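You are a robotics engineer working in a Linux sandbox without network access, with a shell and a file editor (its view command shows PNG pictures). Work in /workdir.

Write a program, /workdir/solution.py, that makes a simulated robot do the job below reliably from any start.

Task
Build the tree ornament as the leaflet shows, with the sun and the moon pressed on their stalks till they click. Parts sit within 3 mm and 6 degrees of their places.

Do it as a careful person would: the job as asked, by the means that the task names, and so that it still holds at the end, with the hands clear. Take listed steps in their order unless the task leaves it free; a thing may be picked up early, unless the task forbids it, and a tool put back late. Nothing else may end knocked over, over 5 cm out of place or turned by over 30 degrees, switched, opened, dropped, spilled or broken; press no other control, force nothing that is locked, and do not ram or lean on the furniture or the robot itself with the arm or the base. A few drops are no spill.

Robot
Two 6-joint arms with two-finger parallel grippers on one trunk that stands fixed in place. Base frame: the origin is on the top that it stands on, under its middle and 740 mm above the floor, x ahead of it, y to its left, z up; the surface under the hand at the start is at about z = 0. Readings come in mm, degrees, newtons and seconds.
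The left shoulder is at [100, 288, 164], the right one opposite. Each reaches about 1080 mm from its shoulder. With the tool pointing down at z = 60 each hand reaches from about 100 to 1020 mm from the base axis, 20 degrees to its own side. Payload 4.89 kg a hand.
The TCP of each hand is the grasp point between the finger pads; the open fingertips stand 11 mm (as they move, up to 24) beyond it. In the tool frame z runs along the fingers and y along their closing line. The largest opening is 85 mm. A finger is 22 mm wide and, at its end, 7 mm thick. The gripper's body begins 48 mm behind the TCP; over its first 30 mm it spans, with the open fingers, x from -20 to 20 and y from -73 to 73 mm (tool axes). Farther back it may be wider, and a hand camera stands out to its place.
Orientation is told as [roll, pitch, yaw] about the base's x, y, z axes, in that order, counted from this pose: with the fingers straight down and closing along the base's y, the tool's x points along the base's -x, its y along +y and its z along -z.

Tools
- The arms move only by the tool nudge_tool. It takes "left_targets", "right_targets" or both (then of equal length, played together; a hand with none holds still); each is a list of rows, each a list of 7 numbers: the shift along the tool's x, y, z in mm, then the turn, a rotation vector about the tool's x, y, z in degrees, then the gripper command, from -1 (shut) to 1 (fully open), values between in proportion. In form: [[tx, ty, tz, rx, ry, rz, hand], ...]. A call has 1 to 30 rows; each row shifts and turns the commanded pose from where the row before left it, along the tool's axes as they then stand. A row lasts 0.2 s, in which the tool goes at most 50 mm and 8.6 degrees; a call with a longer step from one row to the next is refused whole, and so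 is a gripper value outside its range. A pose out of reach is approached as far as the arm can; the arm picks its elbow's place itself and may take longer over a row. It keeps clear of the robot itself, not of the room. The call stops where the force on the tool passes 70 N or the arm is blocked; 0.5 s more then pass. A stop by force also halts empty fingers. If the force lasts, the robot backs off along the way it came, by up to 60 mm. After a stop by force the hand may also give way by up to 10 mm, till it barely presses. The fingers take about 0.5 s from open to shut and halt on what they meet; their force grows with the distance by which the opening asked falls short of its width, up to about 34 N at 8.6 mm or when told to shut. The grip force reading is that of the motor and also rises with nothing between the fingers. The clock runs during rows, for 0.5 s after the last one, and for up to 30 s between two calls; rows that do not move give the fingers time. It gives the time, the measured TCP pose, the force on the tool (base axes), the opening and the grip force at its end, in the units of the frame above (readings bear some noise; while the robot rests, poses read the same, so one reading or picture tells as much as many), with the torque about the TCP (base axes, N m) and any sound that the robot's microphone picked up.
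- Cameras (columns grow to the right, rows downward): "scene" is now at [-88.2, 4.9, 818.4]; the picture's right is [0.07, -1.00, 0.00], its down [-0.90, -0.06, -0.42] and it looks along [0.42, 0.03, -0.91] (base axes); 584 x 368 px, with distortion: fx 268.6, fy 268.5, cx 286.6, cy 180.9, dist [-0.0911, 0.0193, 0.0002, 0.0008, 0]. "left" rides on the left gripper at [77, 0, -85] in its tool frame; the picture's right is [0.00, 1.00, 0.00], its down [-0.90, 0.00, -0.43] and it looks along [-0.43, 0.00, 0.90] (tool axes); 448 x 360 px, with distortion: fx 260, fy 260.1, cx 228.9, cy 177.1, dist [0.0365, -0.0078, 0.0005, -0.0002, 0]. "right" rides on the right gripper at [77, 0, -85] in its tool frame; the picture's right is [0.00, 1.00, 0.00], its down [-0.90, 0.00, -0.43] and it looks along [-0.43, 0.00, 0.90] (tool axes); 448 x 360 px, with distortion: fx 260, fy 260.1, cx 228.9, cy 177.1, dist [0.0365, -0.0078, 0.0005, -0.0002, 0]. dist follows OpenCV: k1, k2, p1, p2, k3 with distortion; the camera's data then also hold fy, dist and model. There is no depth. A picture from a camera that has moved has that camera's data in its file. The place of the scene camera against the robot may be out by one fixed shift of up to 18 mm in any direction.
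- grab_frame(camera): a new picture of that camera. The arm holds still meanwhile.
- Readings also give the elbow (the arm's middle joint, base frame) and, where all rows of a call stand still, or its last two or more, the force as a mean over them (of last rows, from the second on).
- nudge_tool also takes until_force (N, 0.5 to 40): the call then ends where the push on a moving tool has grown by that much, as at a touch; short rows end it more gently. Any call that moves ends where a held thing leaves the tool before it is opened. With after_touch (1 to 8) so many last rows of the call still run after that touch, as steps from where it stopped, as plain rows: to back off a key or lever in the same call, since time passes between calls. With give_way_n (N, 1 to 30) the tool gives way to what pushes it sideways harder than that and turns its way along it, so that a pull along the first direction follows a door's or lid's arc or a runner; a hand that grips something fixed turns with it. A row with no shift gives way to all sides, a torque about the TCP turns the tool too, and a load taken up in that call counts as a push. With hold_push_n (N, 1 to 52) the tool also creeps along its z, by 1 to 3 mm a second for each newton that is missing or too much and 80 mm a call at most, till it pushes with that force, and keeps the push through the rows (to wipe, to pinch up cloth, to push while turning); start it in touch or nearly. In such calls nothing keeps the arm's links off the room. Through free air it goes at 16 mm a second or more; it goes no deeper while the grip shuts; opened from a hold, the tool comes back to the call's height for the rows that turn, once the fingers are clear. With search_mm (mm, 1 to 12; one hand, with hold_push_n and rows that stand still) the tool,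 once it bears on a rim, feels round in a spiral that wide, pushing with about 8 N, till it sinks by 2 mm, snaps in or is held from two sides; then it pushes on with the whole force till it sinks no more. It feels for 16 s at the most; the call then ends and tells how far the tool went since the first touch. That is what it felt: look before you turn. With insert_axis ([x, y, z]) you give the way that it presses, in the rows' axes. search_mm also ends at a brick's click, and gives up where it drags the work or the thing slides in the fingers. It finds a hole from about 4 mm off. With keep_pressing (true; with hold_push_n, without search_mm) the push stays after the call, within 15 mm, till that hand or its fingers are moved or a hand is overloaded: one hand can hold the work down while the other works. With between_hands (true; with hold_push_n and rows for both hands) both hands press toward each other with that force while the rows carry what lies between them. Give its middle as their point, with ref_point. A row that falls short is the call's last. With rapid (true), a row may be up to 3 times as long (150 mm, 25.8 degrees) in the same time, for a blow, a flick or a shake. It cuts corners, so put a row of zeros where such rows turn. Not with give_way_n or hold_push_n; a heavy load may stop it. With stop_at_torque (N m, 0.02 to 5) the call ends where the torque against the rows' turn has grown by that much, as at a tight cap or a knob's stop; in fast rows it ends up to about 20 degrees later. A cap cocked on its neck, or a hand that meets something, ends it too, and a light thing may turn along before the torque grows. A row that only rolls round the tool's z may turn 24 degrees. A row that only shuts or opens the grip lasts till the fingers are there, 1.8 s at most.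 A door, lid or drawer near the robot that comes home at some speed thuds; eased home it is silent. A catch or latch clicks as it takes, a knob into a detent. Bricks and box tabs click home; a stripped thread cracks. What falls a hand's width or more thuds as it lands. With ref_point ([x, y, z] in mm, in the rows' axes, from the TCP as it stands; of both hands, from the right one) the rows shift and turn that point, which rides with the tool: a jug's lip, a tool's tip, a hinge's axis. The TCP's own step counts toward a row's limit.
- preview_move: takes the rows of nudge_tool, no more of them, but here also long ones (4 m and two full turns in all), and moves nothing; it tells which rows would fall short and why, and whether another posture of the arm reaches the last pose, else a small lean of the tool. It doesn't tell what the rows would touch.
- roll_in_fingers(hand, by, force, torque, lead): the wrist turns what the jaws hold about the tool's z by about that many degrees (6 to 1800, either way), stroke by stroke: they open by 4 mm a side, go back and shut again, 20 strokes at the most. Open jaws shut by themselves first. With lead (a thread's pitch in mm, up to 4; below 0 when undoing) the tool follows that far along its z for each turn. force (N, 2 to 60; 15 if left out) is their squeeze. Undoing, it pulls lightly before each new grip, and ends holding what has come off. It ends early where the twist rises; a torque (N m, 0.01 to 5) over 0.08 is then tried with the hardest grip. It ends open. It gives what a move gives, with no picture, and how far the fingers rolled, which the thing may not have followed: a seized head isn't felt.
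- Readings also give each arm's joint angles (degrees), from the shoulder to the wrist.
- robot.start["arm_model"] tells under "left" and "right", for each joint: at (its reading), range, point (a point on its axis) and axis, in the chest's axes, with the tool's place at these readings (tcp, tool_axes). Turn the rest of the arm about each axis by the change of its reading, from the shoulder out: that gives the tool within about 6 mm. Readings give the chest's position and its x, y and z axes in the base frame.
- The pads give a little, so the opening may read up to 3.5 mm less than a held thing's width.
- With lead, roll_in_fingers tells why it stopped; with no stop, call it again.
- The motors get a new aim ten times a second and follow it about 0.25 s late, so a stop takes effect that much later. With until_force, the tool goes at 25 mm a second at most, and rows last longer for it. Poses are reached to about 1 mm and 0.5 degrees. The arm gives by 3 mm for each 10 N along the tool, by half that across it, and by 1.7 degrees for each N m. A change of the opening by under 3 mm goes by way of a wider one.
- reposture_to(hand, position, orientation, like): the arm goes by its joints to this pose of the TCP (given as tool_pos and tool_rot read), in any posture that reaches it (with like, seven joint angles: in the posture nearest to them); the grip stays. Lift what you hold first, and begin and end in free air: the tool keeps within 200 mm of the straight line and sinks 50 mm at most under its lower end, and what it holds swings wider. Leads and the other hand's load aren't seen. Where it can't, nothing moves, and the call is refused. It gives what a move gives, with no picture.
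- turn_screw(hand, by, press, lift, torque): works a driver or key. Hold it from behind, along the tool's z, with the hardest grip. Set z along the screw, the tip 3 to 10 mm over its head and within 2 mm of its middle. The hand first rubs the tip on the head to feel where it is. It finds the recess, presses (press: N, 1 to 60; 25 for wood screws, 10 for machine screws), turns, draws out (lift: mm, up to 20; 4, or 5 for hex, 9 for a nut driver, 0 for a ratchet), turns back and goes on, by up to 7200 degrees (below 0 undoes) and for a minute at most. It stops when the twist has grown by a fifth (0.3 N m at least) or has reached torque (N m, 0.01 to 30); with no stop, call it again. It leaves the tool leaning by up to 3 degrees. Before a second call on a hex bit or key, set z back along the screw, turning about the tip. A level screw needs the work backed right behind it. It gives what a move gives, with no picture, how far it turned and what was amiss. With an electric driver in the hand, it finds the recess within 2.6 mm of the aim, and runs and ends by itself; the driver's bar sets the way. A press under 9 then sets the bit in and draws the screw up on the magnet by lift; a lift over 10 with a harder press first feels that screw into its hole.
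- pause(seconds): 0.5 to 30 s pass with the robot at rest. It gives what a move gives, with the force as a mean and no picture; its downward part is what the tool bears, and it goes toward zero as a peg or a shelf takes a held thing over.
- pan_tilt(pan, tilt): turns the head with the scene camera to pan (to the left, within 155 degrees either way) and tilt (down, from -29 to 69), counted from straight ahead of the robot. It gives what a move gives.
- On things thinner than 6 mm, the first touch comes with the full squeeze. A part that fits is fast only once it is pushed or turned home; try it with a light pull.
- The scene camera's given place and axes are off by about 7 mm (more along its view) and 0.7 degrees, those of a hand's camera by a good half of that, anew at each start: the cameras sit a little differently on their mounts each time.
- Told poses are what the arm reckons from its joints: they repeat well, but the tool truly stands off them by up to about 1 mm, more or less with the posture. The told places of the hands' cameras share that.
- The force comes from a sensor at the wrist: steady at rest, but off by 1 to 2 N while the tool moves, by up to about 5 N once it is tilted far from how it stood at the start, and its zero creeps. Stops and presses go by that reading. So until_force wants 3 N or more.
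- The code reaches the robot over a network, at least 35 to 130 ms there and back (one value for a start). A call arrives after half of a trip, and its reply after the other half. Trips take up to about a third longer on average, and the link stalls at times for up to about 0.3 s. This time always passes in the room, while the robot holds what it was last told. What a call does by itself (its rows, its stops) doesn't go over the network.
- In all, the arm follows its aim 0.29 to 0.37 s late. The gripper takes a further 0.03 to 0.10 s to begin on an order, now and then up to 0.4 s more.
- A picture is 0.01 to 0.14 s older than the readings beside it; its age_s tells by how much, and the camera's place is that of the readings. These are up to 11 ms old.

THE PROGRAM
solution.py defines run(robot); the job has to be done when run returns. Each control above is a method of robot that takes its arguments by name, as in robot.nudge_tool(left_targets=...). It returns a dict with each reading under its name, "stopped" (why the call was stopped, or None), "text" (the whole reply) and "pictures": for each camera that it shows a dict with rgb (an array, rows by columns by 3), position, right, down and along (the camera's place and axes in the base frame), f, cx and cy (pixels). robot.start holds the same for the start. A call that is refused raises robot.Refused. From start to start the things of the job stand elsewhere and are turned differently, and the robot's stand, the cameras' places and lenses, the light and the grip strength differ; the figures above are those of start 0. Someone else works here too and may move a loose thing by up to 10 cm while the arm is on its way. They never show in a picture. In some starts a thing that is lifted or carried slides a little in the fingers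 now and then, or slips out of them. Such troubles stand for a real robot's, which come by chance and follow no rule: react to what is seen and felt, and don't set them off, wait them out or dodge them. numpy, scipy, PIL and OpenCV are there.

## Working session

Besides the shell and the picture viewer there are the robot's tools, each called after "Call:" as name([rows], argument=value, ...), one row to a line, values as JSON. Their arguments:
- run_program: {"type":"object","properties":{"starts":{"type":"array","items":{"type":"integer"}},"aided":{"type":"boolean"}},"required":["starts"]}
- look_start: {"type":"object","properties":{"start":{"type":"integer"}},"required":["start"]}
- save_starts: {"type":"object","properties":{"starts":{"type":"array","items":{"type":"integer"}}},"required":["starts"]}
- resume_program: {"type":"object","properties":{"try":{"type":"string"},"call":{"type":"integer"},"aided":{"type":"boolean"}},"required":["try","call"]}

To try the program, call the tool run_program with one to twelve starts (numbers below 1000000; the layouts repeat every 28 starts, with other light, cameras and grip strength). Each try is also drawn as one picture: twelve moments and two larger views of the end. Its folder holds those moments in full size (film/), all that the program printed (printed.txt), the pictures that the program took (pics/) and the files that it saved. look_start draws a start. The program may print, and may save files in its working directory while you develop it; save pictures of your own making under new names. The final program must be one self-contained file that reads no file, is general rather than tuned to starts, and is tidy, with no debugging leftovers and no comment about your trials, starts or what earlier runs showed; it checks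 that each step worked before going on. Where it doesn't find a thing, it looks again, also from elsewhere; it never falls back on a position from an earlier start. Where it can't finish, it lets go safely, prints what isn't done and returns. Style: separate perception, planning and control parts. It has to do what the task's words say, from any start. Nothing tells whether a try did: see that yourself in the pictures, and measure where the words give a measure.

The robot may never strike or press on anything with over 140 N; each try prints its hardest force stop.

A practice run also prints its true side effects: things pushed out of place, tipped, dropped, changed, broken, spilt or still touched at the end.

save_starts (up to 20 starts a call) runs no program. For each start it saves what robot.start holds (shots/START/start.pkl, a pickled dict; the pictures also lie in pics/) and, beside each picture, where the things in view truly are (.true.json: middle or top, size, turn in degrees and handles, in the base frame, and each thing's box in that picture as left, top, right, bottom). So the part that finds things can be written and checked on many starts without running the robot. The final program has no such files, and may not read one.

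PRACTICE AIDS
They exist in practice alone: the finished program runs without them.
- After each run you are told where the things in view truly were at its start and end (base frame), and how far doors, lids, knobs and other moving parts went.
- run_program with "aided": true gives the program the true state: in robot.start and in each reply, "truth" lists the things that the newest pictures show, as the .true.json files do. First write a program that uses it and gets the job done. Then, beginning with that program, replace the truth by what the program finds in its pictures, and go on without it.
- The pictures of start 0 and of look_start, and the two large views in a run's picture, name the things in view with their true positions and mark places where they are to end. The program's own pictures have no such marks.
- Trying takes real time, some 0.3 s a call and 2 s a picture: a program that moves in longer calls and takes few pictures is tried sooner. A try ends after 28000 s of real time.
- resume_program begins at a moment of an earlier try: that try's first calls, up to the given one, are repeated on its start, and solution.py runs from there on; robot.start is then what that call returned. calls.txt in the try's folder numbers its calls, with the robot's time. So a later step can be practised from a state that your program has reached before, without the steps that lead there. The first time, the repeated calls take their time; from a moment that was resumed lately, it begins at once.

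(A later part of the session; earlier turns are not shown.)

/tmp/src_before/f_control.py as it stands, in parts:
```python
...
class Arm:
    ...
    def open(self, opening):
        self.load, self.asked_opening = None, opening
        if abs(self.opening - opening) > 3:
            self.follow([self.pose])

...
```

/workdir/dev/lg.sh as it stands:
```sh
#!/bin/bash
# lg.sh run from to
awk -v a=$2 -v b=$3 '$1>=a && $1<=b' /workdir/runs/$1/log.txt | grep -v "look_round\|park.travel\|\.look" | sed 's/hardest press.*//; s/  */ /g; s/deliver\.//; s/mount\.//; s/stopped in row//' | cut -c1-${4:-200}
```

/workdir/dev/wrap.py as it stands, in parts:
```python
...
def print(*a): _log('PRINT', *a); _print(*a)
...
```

Call:
run_program(starts=[32,37,41,42,43,44,45,3,47,21,51,27], aided=true)

```text
start 32: the program ran to its end; ended at 540 s after 291 calls; force stops 0; side effects: none; picture: runs/015_start32/film.png
truly, at the start (base frame, mm): tall wooden tree half middle [335.0, 230.0, 66.0], turned -90.0 degrees; green resin tree half middle [335.0, -190.0, 72.0], turned -90.0 degrees; short wooden tree half middle [145.0, 230.0, 53.0], turned -90.0 degrees; teal resin tree half middle [145.0, -190.0, 54.0], turned -90.0 degrees; tall wooden tree half middle [240.0, 230.0, 66.0], turned -90.0 degrees; green resin tree half middle [240.0, -190.0, 72.0], turned -90.0 degrees; long walnut stalk middle [195.0, -275.0, 86.0], turned -90.0 degrees; orange sun ball middle [34.0, 136.0, 17.0], turned -107.0 degrees; white moon ball middle [296.0, -269.0, 27.0], turned 3.0 degrees; red t-shirt middle [518.0, 427.0, 31.0], its own corners (two of the hem, then the upper outer ends) [[595.0, 434.0, 1.0], [523.0, 424.0, 1.0], [467.0, 528.0, 1.0], [572.0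, 352.0, 1.0]], the middle of its top edge [433.0, 451.0, 5.0], 20% lying open; ornament leaflet middle [516.0, 29.0, 133.0], turned -90.0 degrees; blue ornament base middle [237.0, 20.0, 28.0], turned -90.0 degrees; ornament parts board middle [235.0, 20.0, 15.0], turned -90.0 degrees
truly, at the end (base frame, mm): tall wooden tree half middle [217.0, 115.0, 77.0], turned -90.0 degrees; green resin tree half middle [217.0, -75.0, 98.0], turned 0.0 degrees; short wooden tree half middle [209.0, 20.0, 64.0], turned -90.0 degrees; teal resin tree half middle [209.0, 20.0, 80.0], turned 0.0 degrees; tall wooden tree half middle [217.0, -75.0, 77.0], turned -90.0 degrees; green resin tree half middle [217.0, 115.0, 98.0], turned 0.0 degrees; long walnut stalk middle [277.0, 68.0, 97.0], turned -30.0 degrees; short walnut stalk middle [277.0, -28.0, 77.0], turned -145.0 degrees; orange sun ball middle [277.0, 68.0, 178.0], turned -77.0 degrees; white moon ball middle [277.0, -28.0, 133.0], turned 48.0 degrees; red t-shirt middle [518.0, 427.0, 31.0], its own corners (two of the hem, then the upper outer ends) [[595.0, 434.0, 1.0], [523.0, 424.0, 1.0], [467.0, 528.0, 1.0], [572.0, 352.0, 1.0]], the middle of its top edge [433.0, 451.0, 5.0], 20% lying open; ornament leaflet middle [516.0, 29.0, 133.0], turned -90.0 degrees
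The ornament is built.

start 37: the program ran to its end; ended at 553 s after 304 calls; force stops 0; side effects: none; picture: runs/015_start37/film.png
truly, at the start (base frame, mm): tall wooden tree half middle [335.0, 230.0, 66.0], turned -90.0 degrees; green resin tree half middle [335.0, -190.0, 72.0], turned -90.0 degrees; short wooden tree half middle [145.0, 230.0, 53.0], turned -90.0 degrees; teal resin tree half middle [145.0, -190.0, 54.0], turned -90.0 degrees; tall wooden tree half middle [240.0, 230.0, 66.0], turned -90.0 degrees; green resin tree half middle [240.0, -190.0, 72.0], turned -90.0 degrees; long walnut stalk middle [195.0, -275.0, 86.0], turned -90.0 degrees; short walnut stalk middle [195.0, 315.0, 66.0], turned -90.0 degrees; orange sun ball middle [99.0, 144.0, 31.0], turned -8.0 degrees; white moon ball middle [376.0, -259.0, 27.0], turned 20.0 degrees; ornament leaflet middle [524.0, 12.0, 133.0], turned -89.0 degrees; blue ornament base middle [237.0, 20.0, 28.0], turned -90.0 degrees; ornament parts board middle [235.0, 20.0, 15.0], turned -90.0 degrees; red t-shirt middle [518.0, 427.0, 31.0], its own corners (two of the hem, then the upper outer ends) [[595.0, 434.0, 1.0], [523.0, 424.0, 1.0], [467.0, 528.0, 1.0], [572.0, 352.0, 1.0]], the middle of its top edge [433.0, 451.0, 5.0], 20% lying open
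truly, at the end (base frame, mm): tall wooden tree half middle [217.0, 115.0, 77.0], turned -90.0 degrees; green resin tree half middle [216.0, -75.0, 98.0], turned 0.0 degrees; short wooden tree half middle [209.0, 20.0, 64.0], turned -90.0 degrees; teal resin tree half middle [209.0, 20.0, 80.0], turned 0.0 degrees; tall wooden tree half middle [216.0, -75.0, 77.0], turned 90.0 degrees; green resin tree half middle [217.0, 115.0, 98.0], turned 0.0 degrees; long walnut stalk middle [277.0, 68.0, 97.0], turned -31.0 degrees; short walnut stalk middle [277.0, -28.0, 77.0], turned -150.0 degrees; orange sun ball middle [277.0, 68.0, 178.0], turned 7.0 degrees; white moon ball middle [277.0, -28.0, 133.0], turned 65.0 degrees; red t-shirt middle [518.0, 427.0, 31.0], its own corners (two of the hem, then the upper outer ends) [[595.0, 434.0, 1.0], [523.0, 424.0, 1.0], [467.0, 528.0, 1.0], [572.0, 352.0, 1.0]], the middle of its top edge [433.0, 451.0, 5.0], 20% lying open
Trying again: the right wooden half did not go into its seat.
The ornament is built.

start 41: the program ran to its end; ended at 585 s after 305 calls; force stops 0; side effects: none; picture: runs/015_start41/film.png
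truly, at the start (base frame, mm): tall wooden tree half middle [385.0, 180.0, 66.0], turned -90.0 degrees; green resin tree half middle [385.0, -240.0, 72.0], turned -90.0 degrees; short wooden tree half middle [195.0, 180.0, 53.0], turned -90.0 degrees; teal resin tree half middle [195.0, -240.0, 54.0], turned -90.0 degrees; tall wooden tree half middle [290.0, 180.0, 66.0], turned -90.0 degrees; green resin tree half middle [290.0, -240.0, 72.0], turned -90.0 degrees; long walnut stalk middle [245.0, -325.0, 86.0], turned -90.0 degrees; short walnut stalk middle [245.0, 265.0, 66.0], turned -90.0 degrees; orange sun ball middle [339.0, 225.0, 31.0], turned -43.0 degrees; white moon ball middle [240.0, 191.0, 27.0], turned 136.0 degrees; ornament leaflet middle [571.0, -1.0, 133.0], turned -89.0 degrees; red t-shirt middle [568.0, 377.0, 31.0], its own corners (two of the hem, then the upper outer ends) [[645.0, 384.0, 1.0], [573.0, 374.0, 1.0], [517.0, 478.0, 1.0], [622.0, 302.0, 1.0]], the middle of its top edge [483.0, 401.0, 5.0], 20% lying open; blue ornament base middle [287.0, -30.0, 28.0], turned -90.0 degrees; ornament parts board middle [285.0, -30.0, 15.0], turned -90.0 degrees
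truly, at the end (base frame, mm): tall wooden tree half middle [266.0, 65.0, 77.0], turned -90.0 degrees; green resin tree half middle [266.0, -124.0, 98.0], turned 0.0 degrees; short wooden tree half middle [259.0, -30.0, 64.0], turned -90.0 degrees; teal resin tree half middle [259.0, -30.0, 80.0], turned 0.0 degrees; tall wooden tree half middle [266.0, -125.0, 77.0], turned -90.0 degrees; green resin tree half middle [266.0, 65.0, 98.0], turned 0.0 degrees; long walnut stalk middle [327.0, 18.0, 97.0], turned -30.0 degrees; short walnut stalk middle [327.0, -78.0, 77.0], turned -117.0 degrees; orange sun ball middle [327.0, 18.0, 178.0], turned -73.0 degrees; white moon ball middle [327.0, -78.0, 133.0], turned 106.0 degrees; red t-shirt middle [568.0, 377.0, 31.0], its own corners (two of the hem, then the upper outer ends) [[645.0, 384.0, 1.0], [573.0, 374.0, 1.0], [517.0, 478.0, 1.0], [622.0, 302.0, 1.0]], the middle of its top edge [483.0, 401.0, 5.0], 20% lying open
Trying again: the left resin half did not go into its seat.
The ornament is built.

start 42: the program ran to its end; ended at 577 s after 322 calls; force stops 0; side effects: none; picture: runs/015_start42/film.png
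truly, at the start (base frame, mm): tall wooden tree half middle [335.0, 230.0, 66.0], turned -90.0 degrees; green resin tree half middle [335.0, -190.0, 72.0], turned -90.0 degrees; short wooden tree half middle [145.0, 230.0, 53.0], turned -90.0 degrees; teal resin tree half middle [145.0, -190.0, 54.0], turned -90.0 degrees; tall wooden tree half middle [240.0, 230.0, 66.0], turned -90.0 degrees; green resin tree half middle [240.0, -190.0, 72.0], turned -90.0 degrees; long walnut stalk middle [195.0, -275.0, 86.0], turned -90.0 degrees; orange sun ball middle [59.0, 173.0, 17.0], turned -74.0 degrees; white moon ball middle [94.0, -180.0, 27.0], turned -93.0 degrees; ornament leaflet middle [500.0, 1.0, 133.0], turned -89.0 degrees; red t-shirt middle [518.0, 427.0, 31.0], its own corners (two of the hem, then the upper outer ends) [[595.0, 434.0, 1.0], [523.0, 424.0, 1.0], [467.0, 528.0, 1.0], [572.0, 352.0, 1.0]], the middle of its top edge [433.0, 451.0, 5.0], 20% lying open; blue ornament base middle [237.0, 20.0, 28.0], turned -90.0 degrees; ornament parts board middle [235.0, 20.0, 15.0], turned -90.0 degrees
truly, at the end (base frame, mm): tall wooden tree half middle [218.0, 115.0, 77.0], turned -90.0 degrees; green resin tree half middle [217.0, -75.0, 98.0], turned 0.0 degrees; short wooden tree half middle [209.0, 20.0, 64.0], turned -90.0 degrees; teal resin tree half middle [210.0, 20.0, 80.0], turned 0.0 degrees; tall wooden tree half middle [217.0, -75.0, 77.0], turned -90.0 degrees; green resin tree half middle [218.0, 115.0, 98.0], turned 0.0 degrees; long walnut stalk middle [277.0, 68.0, 97.0], turned -30.0 degrees; short walnut stalk middle [277.0, -28.0, 77.0], turned -150.0 degrees; orange sun ball middle [277.0, 68.0, 178.0], turned -64.0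 degrees; white moon ball middle [277.0, -28.0, 133.0], turned -94.0 degrees; red t-shirt middle [518.0, 427.0, 31.0], its own corners (two of the hem, then the upper outer ends) [[595.0, 434.0, 1.0], [523.0, 424.0, 1.0], [467.0, 528.0, 1.0], [572.0, 352.0, 1.0]], the middle of its top edge [433.0, 451.0, 5.0], 20% lying open
Trying again: the left arm cannot reach.
The ornament is built.

start 43: the program ran to its end; ended at 770 s after 406 calls; force stops 0; side effects: none; picture: runs/015_start43/film.png
truly, at the start (base frame, mm): tall wooden tree half middle [335.0, 230.0, 66.0], turned -90.0 degrees; green resin tree half middle [335.0, -190.0, 72.0], turned -90.0 degrees; short wooden tree half middle [145.0, 230.0, 53.0], turned -90.0 degrees; teal resin tree half middle [145.0, -190.0, 54.0], turned -90.0 degrees; tall wooden tree half middle [240.0, 230.0, 66.0], turned -90.0 degrees; green resin tree half middle [240.0, -190.0, 72.0], turned -90.0 degrees; long walnut stalk middle [195.0, -275.0, 86.0], turned -90.0 degrees; short walnut stalk middle [195.0, 315.0, 66.0], turned -90.0 degrees; orange sun ball middle [104.0, -225.0, 31.0], turned 8.0 degrees; white moon ball middle [256.0, -344.0, 13.0], turned 97.0 degrees; red t-shirt middle [518.0, 427.0, 31.0], its own corners (two of the hem, then the upper outer ends) [[595.0, 434.0, 1.0], [523.0, 424.0, 1.0], [467.0, 528.0, 1.0], [572.0, 352.0, 1.0]], the middle of its top edge [433.0, 451.0, 5.0], 20% lying open; ornament leaflet middle [510.0, 50.0, 133.0], turned -88.0 degrees; blue ornament base middle [237.0, 20.0, 28.0], turned -90.0 degrees
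truly, at the end (base frame, mm): tall wooden tree half middle [216.0, 115.0, 77.0], turned -90.0 degrees; green resin tree half middle [217.0, -75.0, 98.0], turned 0.0 degrees; short wooden tree half middle [209.0, 20.0, 64.0], turned -90.0 degrees; teal resin tree half middle [209.0, 20.0, 80.0], turned 0.0 degrees; tall wooden tree half middle [217.0, -75.0, 77.0], turned -90.0 degrees; green resin tree half middle [216.0, 115.0, 98.0], turned 0.0 degrees; long walnut stalk middle [276.0, 68.0, 97.0], turned -30.0 degrees; short walnut stalk middle [276.0, -28.0, 77.0], turned -143.0 degrees; orange sun ball middle [276.0, 68.0, 178.0], turned 23.0 degrees; white moon ball middle [276.0, -28.0, 133.0], turned -168.0 degrees; red t-shirt middle [518.0, 427.0, 31.0], its own corners (two of the hem, then the upper outer ends) [[595.0, 434.0, 1.0], [523.0, 424.0, 1.0], [467.0, 528.0, 1.0], [572.0, 352.0, 1.0]], the middle of its top edge [433.0, 451.0, 5.0], 20% lying open; ornament leaflet middle [510.0, 50.0, 133.0], turned -88.0 degrees
Trying again: the right arm cannot reach.
Trying again: the right arm cannot reach.
Trying again: the right arm cannot reach.
Trying again: the right arm cannot reach.
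Trying again: the right arm cannot reach.
Trying again: the right arm cannot reach.
The ornament is built.

start 44: the program ran to its end; ended at 580 s after 292 calls; force stops 0; side effects: none; picture: runs/015_start44/film.png
truly, at the start (base frame, mm): tall wooden tree half middle [335.0, 180.0, 66.0], turned -90.0 degrees; green resin tree half middle [335.0, -240.0, 72.0], turned -90.0 degrees; short wooden tree half middle [145.0, 180.0, 53.0], turned -90.0 degrees; teal resin tree half middle [145.0, -240.0, 54.0], turned -90.0 degrees; tall wooden tree half middle [240.0, 180.0, 66.0], turned -90.0 degrees; green resin tree half middle [240.0, -240.0, 72.0], turned -90.0 degrees; long walnut stalk middle [195.0, -325.0, 86.0], turned -90.0 degrees; short walnut stalk middle [195.0, 265.0, 66.0], turned -90.0 degrees; orange sun ball middle [101.0, -12.0, 31.0], turned 139.0 degrees; white moon ball middle [91.0, 164.0, 27.0], turned -148.0 degrees; ornament leaflet middle [521.0, -6.0, 133.0], turned -88.0 degrees; red t-shirt middle [518.0, 377.0, 31.0], its own corners (two of the hem, then the upper outer ends) [[595.0, 384.0, 1.0], [523.0, 374.0, 1.0], [467.0, 478.0, 1.0], [572.0, 302.0, 1.0]], the middle of its top edge [433.0, 401.0, 5.0], 20% lying open; blue ornament base middle [237.0, -30.0, 28.0], turned -90.0 degrees
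truly, at the end (base frame, mm): tall wooden tree half middle [217.0, 65.0, 77.0], turned -90.0 degrees; green resin tree half middle [216.0, -125.0, 98.0], turned 0.0 degrees; short wooden tree half middle [209.0, -30.0, 64.0], turned -90.0 degrees; teal resin tree half middle [209.0, -30.0, 80.0], turned 0.0 degrees; tall wooden tree half middle [216.0, -125.0, 77.0], turned -90.0 degrees; green resin tree half middle [216.0, 65.0, 98.0], turned 0.0 degrees; long walnut stalk middle [277.0, 18.0, 97.0], turned -30.0 degrees; short walnut stalk middle [277.0, -78.0, 77.0], turned -120.0 degrees; orange sun ball middle [277.0, 18.0, 178.0], turned 124.0 degrees; white moon ball middle [277.0, -78.0, 133.0], turned -148.0 degrees; red t-shirt middle [518.0, 377.0, 31.0], its own corners (two of the hem, then the upper outer ends) [[595.0, 384.0, 1.0], [523.0, 374.0, 1.0], [467.0, 478.0, 1.0], [572.0, 302.0, 1.0]], the middle of its top edge [433.0, 401.0, 5.0], 20% lying open
The ornament is built.

start 45: the program ran to its end; ended at 1180 s after 754 calls; force stops 0; side effects: none; picture: runs/015_start45/film.png
truly, at the start (base frame, mm): tall wooden tree half middle [335.0, 230.0, 66.0], turned -90.0 degrees; green resin tree half middle [335.0, -190.0, 72.0], turned -90.0 degrees; short wooden tree half middle [145.0, 230.0, 53.0], turned -90.0 degrees; teal resin tree half middle [145.0, -190.0, 54.0], turned -90.0 degrees; tall wooden tree half middle [240.0, 230.0, 66.0], turned -90.0 degrees; green resin tree half middle [240.0, -190.0, 72.0], turned -90.0 degrees; long walnut stalk middle [195.0, -275.0, 86.0], turned -90.0 degrees; orange sun ball middle [66.0, -148.0, 17.0], turned -142.0 degrees; white moon ball middle [339.0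, -16.0, 28.0], turned 0.0 degrees; ornament leaflet middle [510.0, 25.0, 133.0], turned -86.0 degrees; red t-shirt middle [518.0, 427.0, 31.0], its own corners (two of the hem, then the upper outer ends) [[595.0, 434.0, 1.0], [523.0, 424.0, 1.0], [467.0, 528.0, 1.0], [572.0, 352.0, 1.0]], the middle of its top edge [433.0, 451.0, 5.0], 20% lying open; blue ornament base middle [237.0, 20.0, 28.0], turned -90.0 degrees; ornament parts board middle [235.0, 20.0, 15.0], turned -90.0 degrees
truly, at the end (base frame, mm): tall wooden tree half middle [217.0, 115.0, 77.0], turned -90.0 degrees; green resin tree half middle [335.0, -190.0, 72.0], turned -92.0 degrees; short wooden tree half middle [209.0, 20.0, 64.0], turned -90.0 degrees; teal resin tree half middle [209.0, 20.0, 80.0], turned 0.0 degrees; tall wooden tree half middle [217.0, -75.0, 77.0], turned -90.0 degrees; green resin tree half middle [217.0, 115.0, 98.0], turned 0.0 degrees; long walnut stalk middle [277.0, 68.0, 97.0], turned -30.0 degrees; short walnut stalk middle [277.0, -28.0, 77.0], turned -147.0 degrees; orange sun ball middle [277.0, 68.0, 178.0], turned -157.0 degrees; white moon ball middle [277.0, -28.0, 133.0], turned 42.0 degrees; red t-shirt middle [518.0, 427.0, 31.0], its own corners (two of the hem, then the upper outer ends) [[595.0, 434.0, 1.0], [523.0, 424.0, 1.0], [467.0, 528.0, 1.0], [572.0, 352.0, 1.0]], the middle of its top edge [433.0, 451.0, 5.0], 20% lying open
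Trying again: the moon did not click.
Trying again: the right resin half slipped out of the fingers.
Trying again: the right resin half was not found.
Trying again: the right resin half was not found.
Trying again: the right resin half was not found.
Trying again: the right resin half was not found.
Trying again: the right resin half was not found.
Trying again: the right resin half was not found.
Trying again: the right resin half was not found.
Trying again: the right resin half was not found.
Trying again: the right resin half was not found.
Giving up: the right resin half could not be seated.
Not done: right resin half.

start 3: the program ran to its end; ended at 773 s after 404 calls; force stops 0; side effects: none; picture: runs/015_start3/film.png
truly, at the start (base frame, mm): tall wooden tree half middle [335.0, 230.0, 66.0], turned -90.0 degrees; green resin tree half middle [335.0, -190.0, 72.0], turned -90.0 degrees; short wooden tree half middle [145.0, 230.0, 53.0], turned -90.0 degrees; teal resin tree half middle [145.0, -190.0, 54.0], turned -90.0 degrees; tall wooden tree half middle [240.0, 230.0, 66.0], turned -90.0 degrees; green resin tree half middle [240.0, -190.0, 72.0], turned -90.0 degrees; long walnut stalk middle [195.0, -275.0, 86.0], turned -90.0 degrees; short walnut stalk middle [195.0, 315.0, 66.0], turned -90.0 degrees; orange sun ball middle [105.0, -34.0, 31.0], turned 98.0 degrees; white moon ball middle [179.0, -225.0, 27.0], turned -21.0 degrees; ornament leaflet middle [530.0, 27.0, 133.0], turned -91.0 degrees; red t-shirt middle [518.0, 427.0, 31.0], its own corners (two of the hem, then the upper outer ends) [[595.0, 434.0, 1.0], [523.0, 424.0, 1.0], [467.0, 528.0, 1.0], [572.0, 352.0, 1.0]], the middle of its top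 edge [433.0, 451.0, 5.0], 20% lying open; blue ornament base middle [237.0, 20.0, 28.0], turned -90.0 degrees; ornament parts board middle [235.0, 20.0, 15.0], turned -90.0 degrees
truly, at the end (base frame, mm): tall wooden tree half middle [216.0, 116.0, 77.0], turned -90.0 degrees; green resin tree half middle [215.0, -74.0, 98.0], turned 0.0 degrees; short wooden tree half middle [208.0, 20.0, 64.0], turned -90.0 degrees; teal resin tree half middle [208.0, 20.0, 80.0], turned 0.0 degrees; tall wooden tree half middle [215.0, -74.0, 77.0], turned -90.0 degrees; green resin tree half middle [216.0, 116.0, 98.0], turned 0.0 degrees; long walnut stalk middle [276.0, 68.0, 97.0], turned -31.0 degrees; short walnut stalk middle [277.0, -28.0, 77.0], turned -149.0 degrees; orange sun ball middle [276.0, 68.0, 178.0], turned 82.0 degrees; white moon ball middle [277.0, -28.0, 133.0], turned 15.0 degrees; red t-shirt middle [518.0, 427.0, 31.0], its own corners (two of the hem, then the upper outer ends) [[595.0, 434.0, 1.0], [523.0, 424.0, 1.0], [467.0, 528.0, 1.0], [572.0, 352.0, 1.0]], the middle of its top edge [433.0, 451.0, 5.0], 20% lying open
Trying again: the right arm cannot reach.
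Trying again: the right arm cannot reach.
Trying again: the right arm cannot reach.
Trying again: the right arm cannot reach.
Trying again: the right arm cannot reach.
Trying again: the moon has to be taken another way.
The ornament is built.

start 47: the program ran to its end; ended at 778 s after 410 calls; force stops 0; side effects: none; picture: runs/015_start47/film.png
truly, at the start (base frame, mm): tall wooden tree half middle [335.0, 230.0, 66.0], turned -90.0 degrees; green resin tree half middle [335.0, -190.0, 72.0], turned -90.0 degrees; short wooden tree half middle [145.0, 230.0, 53.0], turned -90.0 degrees; teal resin tree half middle [145.0, -190.0, 54.0], turned -90.0 degrees; tall wooden tree half middle [240.0, 230.0, 66.0], turned -90.0 degrees; green resin tree half middle [240.0, -190.0, 72.0], turned -90.0 degrees; long walnut stalk middle [195.0, -275.0, 86.0], turned -90.0 degrees; short walnut stalk middle [195.0, 315.0, 66.0], turned -90.0 degrees; orange sun ball middle [98.0, -228.0, 31.0], turned 58.0 degrees; white moon ball middle [150.0, -327.0, 13.0], turned 127.0 degrees; ornament leaflet middle [508.0, 27.0, 133.0], turned -91.0 degrees; red t-shirt middle [518.0, 427.0, 31.0], its own corners (two of the hem, then the upper outer ends) [[595.0, 434.0, 1.0], [523.0, 424.0, 1.0], [467.0, 528.0, 1.0], [572.0, 352.0, 1.0]], the middle of its top edge [433.0, 451.0, 5.0], 20% lying open; blue ornament base middle [237.0, 20.0, 28.0], turned -90.0 degrees; ornament parts board middle [235.0, 20.0, 15.0], turned -90.0 degrees
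truly, at the end (base frame, mm): tall wooden tree half middle [217.0, 115.0, 77.0], turned -90.0 degrees; green resin tree half middle [218.0, -75.0, 98.0], turned 1.0 degrees; short wooden tree half middle [208.0, 20.0, 64.0], turned -90.0 degrees; teal resin tree half middle [208.0, 20.0, 80.0], turned 0.0 degrees; tall wooden tree half middle [218.0, -75.0, 77.0], turned -90.0 degrees; green resin tree half middle [217.0, 115.0, 98.0], turned 1.0 degrees; long walnut stalk middle [277.0, 68.0, 97.0], turned -30.0 degrees; short walnut stalk middle [277.0, -28.0, 77.0], turned -150.0 degrees; orange sun ball middle [277.0, 68.0, 178.0], turned 74.0 degrees; white moon ball middle [277.0, -28.0, 133.0], turned 36.0 degrees; red t-shirt middle [518.0, 427.0, 31.0], its own corners (two of the hem, then the upper outer ends) [[595.0, 434.0, 1.0], [523.0, 424.0, 1.0], [467.0, 528.0, 1.0], [572.0, 352.0, 1.0]], the middle of its top edge [433.0, 451.0, 5.0], 20% lying open; ornament leaflet middle [508.0, 27.0, 133.0], turned -91.0 degrees
Trying again: the right arm cannot reach.
Trying again: the right arm cannot reach.
Trying again: the right arm cannot reach.
Trying again: the right arm cannot reach.
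Trying again: the right arm cannot reach.
Trying again: the right arm cannot reach.
The ornament is built.

start 21: the program ran to its end; ended at 655 s after 354 calls; force stops 0; side effects: none; picture: runs/015_start21/film.png
truly, at the start (base frame, mm): tall wooden tree half middle [335.0, 180.0, 66.0], turned -90.0 degrees; green resin tree half middle [335.0, -240.0, 72.0], turned -90.0 degrees; short wooden tree half middle [145.0, 180.0, 53.0], turned -90.0 degrees; teal resin tree half middle [145.0, -240.0, 54.0], turned -90.0 degrees; tall wooden tree half middle [240.0, 180.0, 66.0], turned -90.0 degrees; green resin tree half middle [240.0, -240.0, 72.0], turned -90.0 degrees; long walnut stalk middle [195.0, -325.0, 86.0], turned -90.0 degrees; short walnut stalk middle [195.0, 265.0, 66.0], turned -90.0 degrees; orange sun ball middle [22.0, -237.0, 17.0], turned 52.0 degrees; white moon ball middle [67.0, 188.0, 13.0], turned -140.0 degrees; ornament leaflet middle [501.0, -38.0, 133.0], turned -88.0 degrees; red t-shirt middle [518.0, 377.0, 31.0], its own corners (two of the hem, then the upper outer ends) [[595.0, 384.0, 1.0], [523.0, 374.0, 1.0], [467.0, 478.0, 1.0], [572.0, 302.0, 1.0]], the middle of its top edge [433.0, 401.0, 5.0], 20% lying open
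truly, at the end (base frame, mm): tall wooden tree half middle [218.0, 65.0, 77.0], turned -90.0 degrees; green resin tree half middle [217.0, -124.0, 98.0], turned 0.0 degrees; short wooden tree half middle [209.0, -30.0, 64.0], turned -90.0 degrees; teal resin tree half middle [209.0, -30.0, 80.0], turned -1.0 degrees; tall wooden tree half middle [217.0, -125.0, 77.0], turned -90.0 degrees; green resin tree half middle [218.0, 65.0, 98.0], turned 0.0 degrees; long walnut stalk middle [277.0, 18.0, 97.0], turned -33.0 degrees; short walnut stalk middle [277.0, -78.0, 77.0], turned -123.0 degrees; orange sun ball middle [277.0, 18.0, 178.0], turned -72.0 degrees; white moon ball middle [277.0, -78.0, 133.0], turned -142.0 degrees; red t-shirt middle [518.0, 377.0, 31.0], its own corners (two of the hem, then the upper outer ends) [[595.0, 384.0, 1.0], [523.0, 374.0, 1.0], [467.0, 478.0, 1.0], [572.0, 302.0, 1.0]], the middle of its top edge [433.0, 401.0, 5.0], 20% lying open; ornament leaflet middle [501.0, -38.0, 133.0], turned -88.0 degrees
Trying again: the sun has to be taken another way.
Trying again: the sun has to be taken another way.
The ornament is built.

start 51: the program ran to its end; ended at 772 s after 402 calls; force stops 0; side effects: none; picture: runs/015_start51/film.png
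truly, at the start (base frame, mm): tall wooden tree half middle [385.0, 230.0, 66.0], turned -90.0 degrees; green resin tree half middle [385.0, -190.0, 72.0], turned -90.0 degrees; short wooden tree half middle [195.0, 230.0, 53.0], turned -90.0 degrees; teal resin tree half middle [195.0, -190.0, 54.0], turned -90.0 degrees; tall wooden tree half middle [290.0, 230.0, 66.0], turned -90.0 degrees; green resin tree half middle [290.0, -190.0, 72.0], turned -90.0 degrees; long walnut stalk middle [245.0, -275.0, 86.0], turned -90.0 degrees; short walnut stalk middle [245.0, 315.0, 66.0], turned -90.0 degrees; orange sun ball middle [56.0, 228.0, 17.0], turned -114.0 degrees; white moon ball middle [202.0, -348.0, 13.0], turned -124.0 degrees; ornament leaflet middle [554.0, 50.0, 133.0], turned -92.0 degrees; red t-shirt middle [568.0, 427.0, 31.0], its own corners (two of the hem, then the upper outer ends) [[645.0, 434.0, 1.0], [573.0, 424.0, 1.0], [517.0, 528.0, 1.0], [622.0, 352.0, 1.0]], the middle of its top edge [483.0, 451.0, 5.0], 20% lying open; blue ornament base middle [287.0, 20.0, 28.0], turned -90.0 degrees; ornament parts board middle [285.0, 20.0, 15.0], turned -90.0 degrees
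truly, at the end (base frame, mm): tall wooden tree half middle [267.0, 115.0, 77.0], turned -90.0 degrees; green resin tree half middle [268.0, -75.0, 98.0], turned 0.0 degrees; short wooden tree half middle [260.0, 20.0, 64.0], turned -90.0 degrees; teal resin tree half middle [260.0, 20.0, 80.0], turned 0.0 degrees; tall wooden tree half middle [268.0, -75.0, 77.0], turned -90.0 degrees; green resin tree half middle [267.0, 115.0, 98.0], turned 0.0 degrees; long walnut stalk middle [327.0, 68.0, 97.0], turned -63.0 degrees; short walnut stalk middle [327.0, -28.0, 77.0], turned -150.0 degrees; orange sun ball middle [327.0, 68.0, 178.0], turned -86.0 degrees; white moon ball middle [327.0, -28.0, 133.0], turned 50.0 degrees; red t-shirt middle [568.0, 427.0, 31.0], its own corners (two of the hem, then the upper outer ends) [[645.0, 434.0, 1.0], [573.0, 424.0, 1.0], [517.0, 528.0, 1.0], [622.0, 352.0, 1.0]], the middle of its top edge [483.0, 451.0, 5.0], 20% lying open; ornament leaflet middle [554.0, 50.0, 133.0], turned -92.0 degrees
Trying again: the moon has to be taken another way.
Trying again: the moon has to be taken another way.
Trying again: the moon has to be taken another way.
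Trying again: the sun has to be taken another way.
The ornament is built.

start 27: the program ran to its end; ended at 527 s after 307 calls; force stops 0; side effects: none; picture: runs/015_start27/film.png
truly, at the start (base frame, mm): tall wooden tree half middle [385.0, 180.0, 66.0], turned -90.0 degrees; green resin tree half middle [385.0, -240.0, 72.0], turned -90.0 degrees; short wooden tree half middle [195.0, 180.0, 53.0], turned -90.0 degrees; teal resin tree half middle [195.0, -240.0, 54.0], turned -90.0 degrees; tall wooden tree half middle [290.0, 180.0, 66.0], turned -90.0 degrees; green resin tree half middle [290.0, -240.0, 72.0], turned -90.0 degrees; long walnut stalk middle [245.0, -325.0, 86.0], turned -90.0 degrees; short walnut stalk middle [245.0, 265.0, 66.0], turned -90.0 degrees; orange sun ball middle [199.0, 251.0, 31.0], turned 84.0 degrees; white moon ball middle [111.0, 221.0, 13.0], turned -106.0 degrees; red t-shirt middle [568.0, 377.0, 31.0], its own corners (two of the hem, then the upper outer ends) [[645.0, 384.0, 1.0], [573.0, 374.0, 1.0], [517.0, 478.0, 1.0], [622.0, 302.0, 1.0]], the middle of its top edge [483.0, 401.0, 5.0], 20% lying open; ornament leaflet middle [568.0, -59.0, 133.0], turned -91.0 degrees; blue ornament base middle [287.0, -30.0, 28.0], turned -90.0 degrees; ornament parts board middle [285.0, -30.0, 15.0], turned -90.0 degrees
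truly, at the end (base frame, mm): tall wooden tree half middle [267.0, 65.0, 77.0], turned -90.0 degrees; green resin tree half middle [267.0, -125.0, 98.0], turned 0.0 degrees; short wooden tree half middle [259.0, -30.0, 64.0], turned -90.0 degrees; teal resin tree half middle [259.0, -30.0, 80.0], turned 0.0 degrees; tall wooden tree half middle [267.0, -125.0, 77.0], turned -90.0 degrees; green resin tree half middle [266.0, 65.0, 98.0], turned 0.0 degrees; long walnut stalk middle [327.0, 18.0, 97.0], turned -31.0 degrees; short walnut stalk middle [327.0, -78.0, 77.0], turned -120.0 degrees; orange sun ball middle [327.0, 18.0, 178.0], turned 53.0 degrees; white moon ball middle [327.0, -78.0, 133.0], turned -121.0 degrees; red t-shirt middle [568.0, 377.0, 31.0], its own corners (two of the hem, then the upper outer ends) [[645.0, 384.0, 1.0], [573.0, 374.0, 1.0], [517.0, 478.0, 1.0], [622.0, 302.0, 1.0]], the middle of its top edge [483.0, 401.0, 5.0], 20% lying open; ornament leaflet middle [568.0, -59.0, 133.0], turned -91.0 degrees
Trying again: the left arm cannot reach.
The ornament is built.
```

```bash
cd /workdir && python dev/sum.py 015 | cut -c1-700; grep -h "out of reach" runs/015_start{42,43,3,47,27}/log.txt | sed 's/  */ /g' | cut -c1-330 | awk 'NR==1||NR==2||NR==3||NR==8||NR==9||NR==13||NR==19'
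```

```text
015_start3 404 773s CPU 34 OK F10 46:search 97:OUT OF REACH 98:right arm cannot reach. 115:OUT OF REACH 116:right arm cannot reach. 133:OUT OF REACH 134:right arm cannot reach. 151:OUT OF REACH 152:right arm cannot reach. 169:OUT OF REACH 170:right arm cannot reach. 193:moon has to be taken another way. 273:search 293:slide(right wooden half [ 0.2 -0.3  7.5] insert.travel) 298:search 330:err(left wooden half [-0.2 -1.8 -1.1])
015_start21 354 655s CPU 30 OK F10 46:search 134:sun has to be taken another way. 160:err(sun [ 1.  -2.   0.4]) 165:sun has to be taken another way. 223:search 291:slide(teal resin half [ 0.5 -0.4  8.3] rise.line) 297:search 317:slide(left resin half [-0.3  0.1  5.2] insert.travel)
015_start27 307 527s CPU 26 OK F2 29:err(parts board [-0.9 -1.5  0.5]) 29:err(parts board [-0.9 -1.5  0.5]) 35:err(short stalk [-1.3 -1.7 -0.7]) 43:err(ornament base [-0.9 -1.6  0.9]) 91:err(moon [-1.4 -1.6  0.1]) 95:OUT OF REACH 96:left arm cannot reach. 109:err(moon [-1.4 -1.3 -0.1]) 115:slide(moon [-1.9 -1.9  2.4] rise.line) 118:err(ornament base [-1.2 -2.4  0.3]) 141:err(sun [-0.7 -1.9  0.2]) 150:err(ornament base [-0.5 -2.6  1.2]) 166:err(short wooden half [-1.2 -1.8 -0.3]) 174:err(ornament base [-1.  -1.6  1. ]) 177:search 185:err(short wooden half [-1.1 -1.4  0.3]) 191:err(right wooden half [-1.  -1.7 -0.2]) 199:err(ornament base [-1.6 -1.6  0.6]) 209:err(right wooden half [-1.2 -1.9 
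015_start32 291 540s CPU 24 OK F10 46:search 161:search
015_start37 304 553s CPU 26 OK F8 159:search 184:search 185:right wooden half did not go into its seat. 230:err(left wooden half [-1.4 -0.8 -0.6]) 266:slide(left resin half [ 0.4 -0.5  6.5] rise.line) 291:slide(right resin half [0.6 0.2 6.1] insert.travel)
015_start41 305 585s CPU 27 OK F11 183:search 208:search 253:slide(left resin half [0.1 0.2 9.6] insert.travel) 258:search 259:left resin half did not go into its seat. 260:slide(left resin half [ 0.9 -0.3 13.3] inspect_grip.travel)
015_start42 322 577s CPU 26 OK F7 123:fit(SUN 0.14) 141:OUT OF REACH 142:left arm cannot reach. 190:search 239:search 247:err(left wooden half [ 0.8 -1.5 -1.1]) 310:err(ornament base [ 1.5 -0.6  0.1]) 313:search
015_start43 406 770s CPU 34 OK F6 46:search 105:err(moon [1.2 1.2 0. ]) 135:OUT OF REACH 136:right arm cannot reach. 153:OUT OF REACH 154:right arm cannot reach. 171:OUT OF REACH 172:right arm cannot reach. 189:OUT OF REACH 190:right arm cannot reach. 207:OUT OF REACH 208:right arm cannot reach. 225:OUT OF REACH 226:right arm cannot reach. 245:slide(sun [ 0.6 -0.8  2.9] rise.line) 276:search 381:err(left resin half [-0.3 -1.6  0.6])
015_start44 292 580s CPU 24 OK F12 155:slide(short wooden half [ 0.5 -0.6  8.7] rise.line) 161:search 210:search
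015_start45 754 1180s CPU 98 FAIL F16 103:moon did not click. 218:search 286:slide(right resin half [ 0.3 -0.2 42.1] rise.line) 286:LEFT THE 286:right resin half slipped out of the fingers. 313:right resin half was not found. 368:right resin half was not found. 423:right resin half was not found. 478:right resin half was not found. 533:right resin half was not found. 588:right resin half was not found. 643:right resin half was not found. 698:right resin half was not found. 713:fit(Base 0.51) 713:err(ornament base [-11.1  -1.7  -0.2]) 713:err(parts board [-11.7  -1.7   0.3]) 753:right resin half was not found. 753:Giving up: the right resin half could not be seated. 754:Not done: right resin 
015_start47 410 778s CPU 36 OK F5 113:err(ornament base [-1.4 -1.   0.1]) 139:OUT OF REACH 140:right arm cannot reach. 157:OUT OF REACH 158:right arm cannot reach. 175:OUT OF REACH 176:right arm cannot reach. 193:OUT OF REACH 194:right arm cannot reach. 211:OUT OF REACH 212:right arm cannot reach. 229:OUT OF REACH 230:right arm cannot reach. 249:slide(sun [-0.6 -0.9  2.6] rise.line) 280:search
015_start51 402 772s CPU 36 OK F10 46:search 106:moon has to be taken another way. 128:moon has to be taken another way. 150:moon has to be taken another way. 214:sun has to be taken another way. 270:search 295:search 320:search 365:slide(left resin half [ 1.6 -0.5  5.4] insert.travel)
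141 234s l pick.take.line [ 30.5 262.6 37.1] F [-1.4 0.5 0.8] op 46.0 0.0 left hand out of reach, approached as far as the arm can: row 3 (row 3: the arm would meet the robot's body; short by 4.0 mm and 0.0 degrees)
135 258s r pick.take.line [ 104.3 -224.6 53.4] F [-0.2 -0.7 0.2] op 46.0 0.0 right hand out of reach, approached as far as the arm can: row 3 (row 3: the arm would meet the robot's body; short by 3.0 mm and 0.0 degrees)
153 292s r pick.take.line [ 101.2 -224.4 54.3] F [-0.2 -0.6 0. ] op 46.0 0.0 right hand out of reach, approached as far as the arm can: row 2 (row 2: the arm would meet the robot's body; short by 3.0 mm and 0.0 degrees)
97 172s r pick.take.line [ 180.6 -226.1 51. ] F [-0.2 -0.3 0.2] op 35.6 0.1 right hand out of reach, approached as far as the arm can: row 3 (row 3: the arm would meet the robot's body; short by 3.0 mm and 0.0 degrees)
115 202s r pick.take.line [ 176.6 -223.8 48.1] F [-0.5 0. 0.1] op 36.0 0.0 right hand out of reach, approached as far as the arm can: row 4 (row 4: the arm would meet the robot's body; short by 3.0 mm and 0.0 degrees)
139 254s r pick.take.line [ 98.4 -227.2 56.7] F [-0.8 0.7 0.5] op 46.4 0.0 right hand out of reach, approached as far as the arm can: row 2 (row 2: the arm would meet the robot's body; short by 3.0 mm and 0.0 degrees)
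95 155s l pick.take.line [108.7 217.2 34.8] F [ 0.3 -0.3 0.2] op 36.0 0.0 left hand out of reach, approached as far as the arm can: row 3 (row 3: the arm would meet the robot's body; short by 4.0 mm and 0.0 degrees)
```

```bash
cd /workdir && export OMP_NUM_THREADS=1 && dev/lg.sh 015_start45 283 292 330; dev/lg.sh 015_start45 96 116 260; cat dev/rec.py | head -30; ls runs/015_start43/pics | head -4; python - <<'P'
import glob,re,numpy as np
A={}
for f in sorted(glob.glob('runs/015*/log.txt')):
    for l in open(f):
        m=re.search(r'FIT (Base|Board) \[(.*?)\] agree (\S+)',l)
        if m: A.setdefault((m[1],len(m[2].split(',')),'45' in f and int(l.split()[0])>290),[]).append(float(m[3]))
for k,v in A.items(): print(k,len(v),sorted(v)[:10])
P
```

```text
283 510s r pick.take.line [ 334.1 -190.3 143.4] F [-0.1 -0.3 -0.9] op 14.4 0.0 
284 512s r pick.take.line [ 335.3 -190.1 131.5] F [-0.1 -0.4 -0.3] op 14.4 0.0 
285 513s r pick.take.shut_on [ 335.2 -190.1 131.5] F [ 0.1 -0.4 0.3] op 6.0 31.8 
286 515s r take.rise.line [ 335.4 -190.1 174.4] F [-0.4 -0.2 -0.6] op 0.0 24.3 right resin half [ 335.3 -190.2 114.1] tilt 0.1 ERR [ 0.3 -0.2 42.1] ttilt 0  6 the held thing left the tool
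286 515s PRINT Trying again: the right resin half slipped out of the fingers.
288 518s SPOT GREEN_RESIN 65
291 522s SPOT GREEN_RESIN 66
96 158s r take.rise.line [341.1 -13.2 88.7] F [-0.4 -0.1 -0.9] op 27.6 33.2 moon [339.2 -15.2 69.9] tilt 0.4 ERR [-0.8 0.8 -1.1] ttilt 10 
97 160s r insert.travel [278.1 -25.5 188. ] F [-0.4 -0.6 -1.3] op 27.6 32.6 moon [276.2 -27.6 169.2] tilt 0.1 ERR [-0.8 0.4 -0.8] ttilt 10 
98 161s r insert.line [278.1 -25.5 187.9] F [-0.2 -0.6 -1.1] op 27.6 33.2 moon [276.2 -27.6 169.1] tilt 0.1 ERR [-0.8 0.4 -0.9] ttilt 10 
99 161s FIT Base [25] agree 0.98 moved [ 0.5 0.5 -0.3] [-0. -0. 0.1]
99 161s SEEN ornament base [237. 20.3 26.8] tilt 0.1 ERR [ 0. 0.3 -1.2] ttilt 0
100 163s r insert.push_home.line [279.5 -25.3 172.1] F [-0.1 -1.4 0.1] op 27.6 32.7 moon [277.6 -27.4 153.3] tilt 0.1 ERR [-0.4 0.6 -0.7] ttilt 10 
101 166s r insert.push_home.line [280. -24.5 151.3] F [-1. -0.7 1.8] op 27.6 32.8 moon [278.2 -26.6 132.5] tilt 0.2 ERR [ 0.2 0.4 -0.5] ttilt 10  10 TOUCH
102 168s r insert.push_home.line [280.7 -24.2 150.6] F [ 0.1 -1.1 15.7] op 27.6 32.5 moon [279. -26.3 131.8] tilt 0.5 ERR [-0. 0.7 -1.2] ttilt 10 
103 169s r insert.line [277.1 -25.5 179.9] F [ 0.2 -0.2 -1.5] op 27.6 32.6 moon [275. -27.7 161.2] tilt 0.7 ERR [ 0. 0.3 -0.8] ttilt 11 
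103 169s PRINT Trying again: the moon did not click.
104 172s r inspect_grip.travel [336.7 -58.1 386.1] F [-2.4 3.2 -1.5] op 27.1 32.2 moon [330.5 -41.1 380.4] tilt 71.5 ERR [1.5 1.9 0.4] ttilt 82 
110 183s FIT MOON [26, 27] agree 0.91 moved [-2.5 -1.8 -0.2] [ 0. 0. -0.]
110 183s SEEN moon [328. -42.9 380.2] tilt 71.5 ERR [-1. 0.1 0.2] ttilt 82
110 183s SOCKET 83
112 192s r insert.travel [273.7 -23.3 186.2] F [-0.7 0.1 -1.2] op 27.1 32.5 moon [277.2 -28. 168.7] tilt 0.2 ERR [-0.8 -1. -0.3] ttilt 2 
113 193s r insert.line [273.6 -23.2 186.3] F [-1. 0.4 -1.2] op 27.1 32.9 moon [277.1 -27.9 168.8] tilt 0.3 ERR [ 0.1 -0.9 -0.2] ttilt 2 
114 193s FIT Base [28] agree 0.98 moved [ 0.2 -0.2 0.1] [-0. -0. -0.1]
114 193s SEEN ornament base [237.2 20.1 26.8] tilt 0.1 ERR [ 0.2 0.1 -1.2] ttilt 0
115 194s r insert.push_home.line [273.8 -22.1 170.5] F [-0.7 0. -1. ] op 27.1 32.6 moon [277.1 -26.8 152.9] tilt 0.2 ERR [ 0.1 -0.8 -0.1] ttilt 2 
116 197s r insert.push_home.line [274.3 -21.8 150.8] F [-1.3 0.6 0. ] op 27.1 32.7 moon [277.6 -26.5 133.2] tilt 0.3 ERR [-0.4 -0.5 0.2] ttilt 2 heard: snap  10 TOUCH
exec(open('/workdir/dev/lib.py').read())
from PIL import Image
class Rec:
    def __init__(s,d):
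        s.d=d if os.path.isdir(d) else glob.glob(f'/workdir/runs/{d}')[0]; s.R=pickle.load(open(s.d+'/rec.dat','rb'))
        s.pics=sorted([f for f in glob.glob(s.d+'/pics/*.png') if not os.path.basename(f).startswith('000_')],key=lambda f:int(os.path.basename(f).split('_')[0]))
        s.fits=[r for r in s.R if r[0]=='fit']; s.spots=[r for r in s.R if r[0]=='spot']
    def view(s,n):
        r=[r for r in s.R if r[0]=='view' and r[1]==n][0]; f=s.pics[n-1]; p=json.load(open(f[:-4]+'.json')); p['rgb']=np.array(Image.open(f).convert('RGB'))
        v=View(p,r[2],r[3].astype(float)); v.rgb=p['rgb']; v.n=n; v.f=f; return v
def solids_of(a): return [Solid(r[:16].reshape(4,4).astype(float),r[16:19].astype(float),float(r[19])) for r in a]
def shape_of(n): return globals()[n] if n.isupper() else globals()[n]()
000_left.json
000_left.png
000_right.json
000_right.png
('Base', 4, False) 24 [0.97, 0.97, 0.97, 0.97, 0.97, 0.97, 0.97, 0.98, 0.98, 0.98]
('Board', 4, False) 48 [0.17, 0.17, 0.27, 0.34, 0.4, 0.96, 0.97, 0.97, 0.97, 0.97]
('Board', 1, False) 12 [0.99, 0.99, 0.99, 0.99, 0.99, 1.0, 1.0, 1.0, 1.0, 1.0]
('Base', 1, False) 122 [0.91, 0.92, 0.92, 0.93, 0.93, 0.93, 0.93, 0.94, 0.94, 0.94]
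('Base', 4, True) 16 [0.51, 0.91, 0.92, 0.95, 0.96, 0.96, 0.96, 0.96, 0.96, 0.96]
('Board', 4, True) 32 [0.18, 0.59, 0.98, 0.98, 0.98, 0.99, 0.99, 0.99, 0.99, 0.99]
('Board', 1, True) 8 [1.0, 1.0, 1.0, 1.0, 1.0, 1.0, 1.0, 1.0]
```

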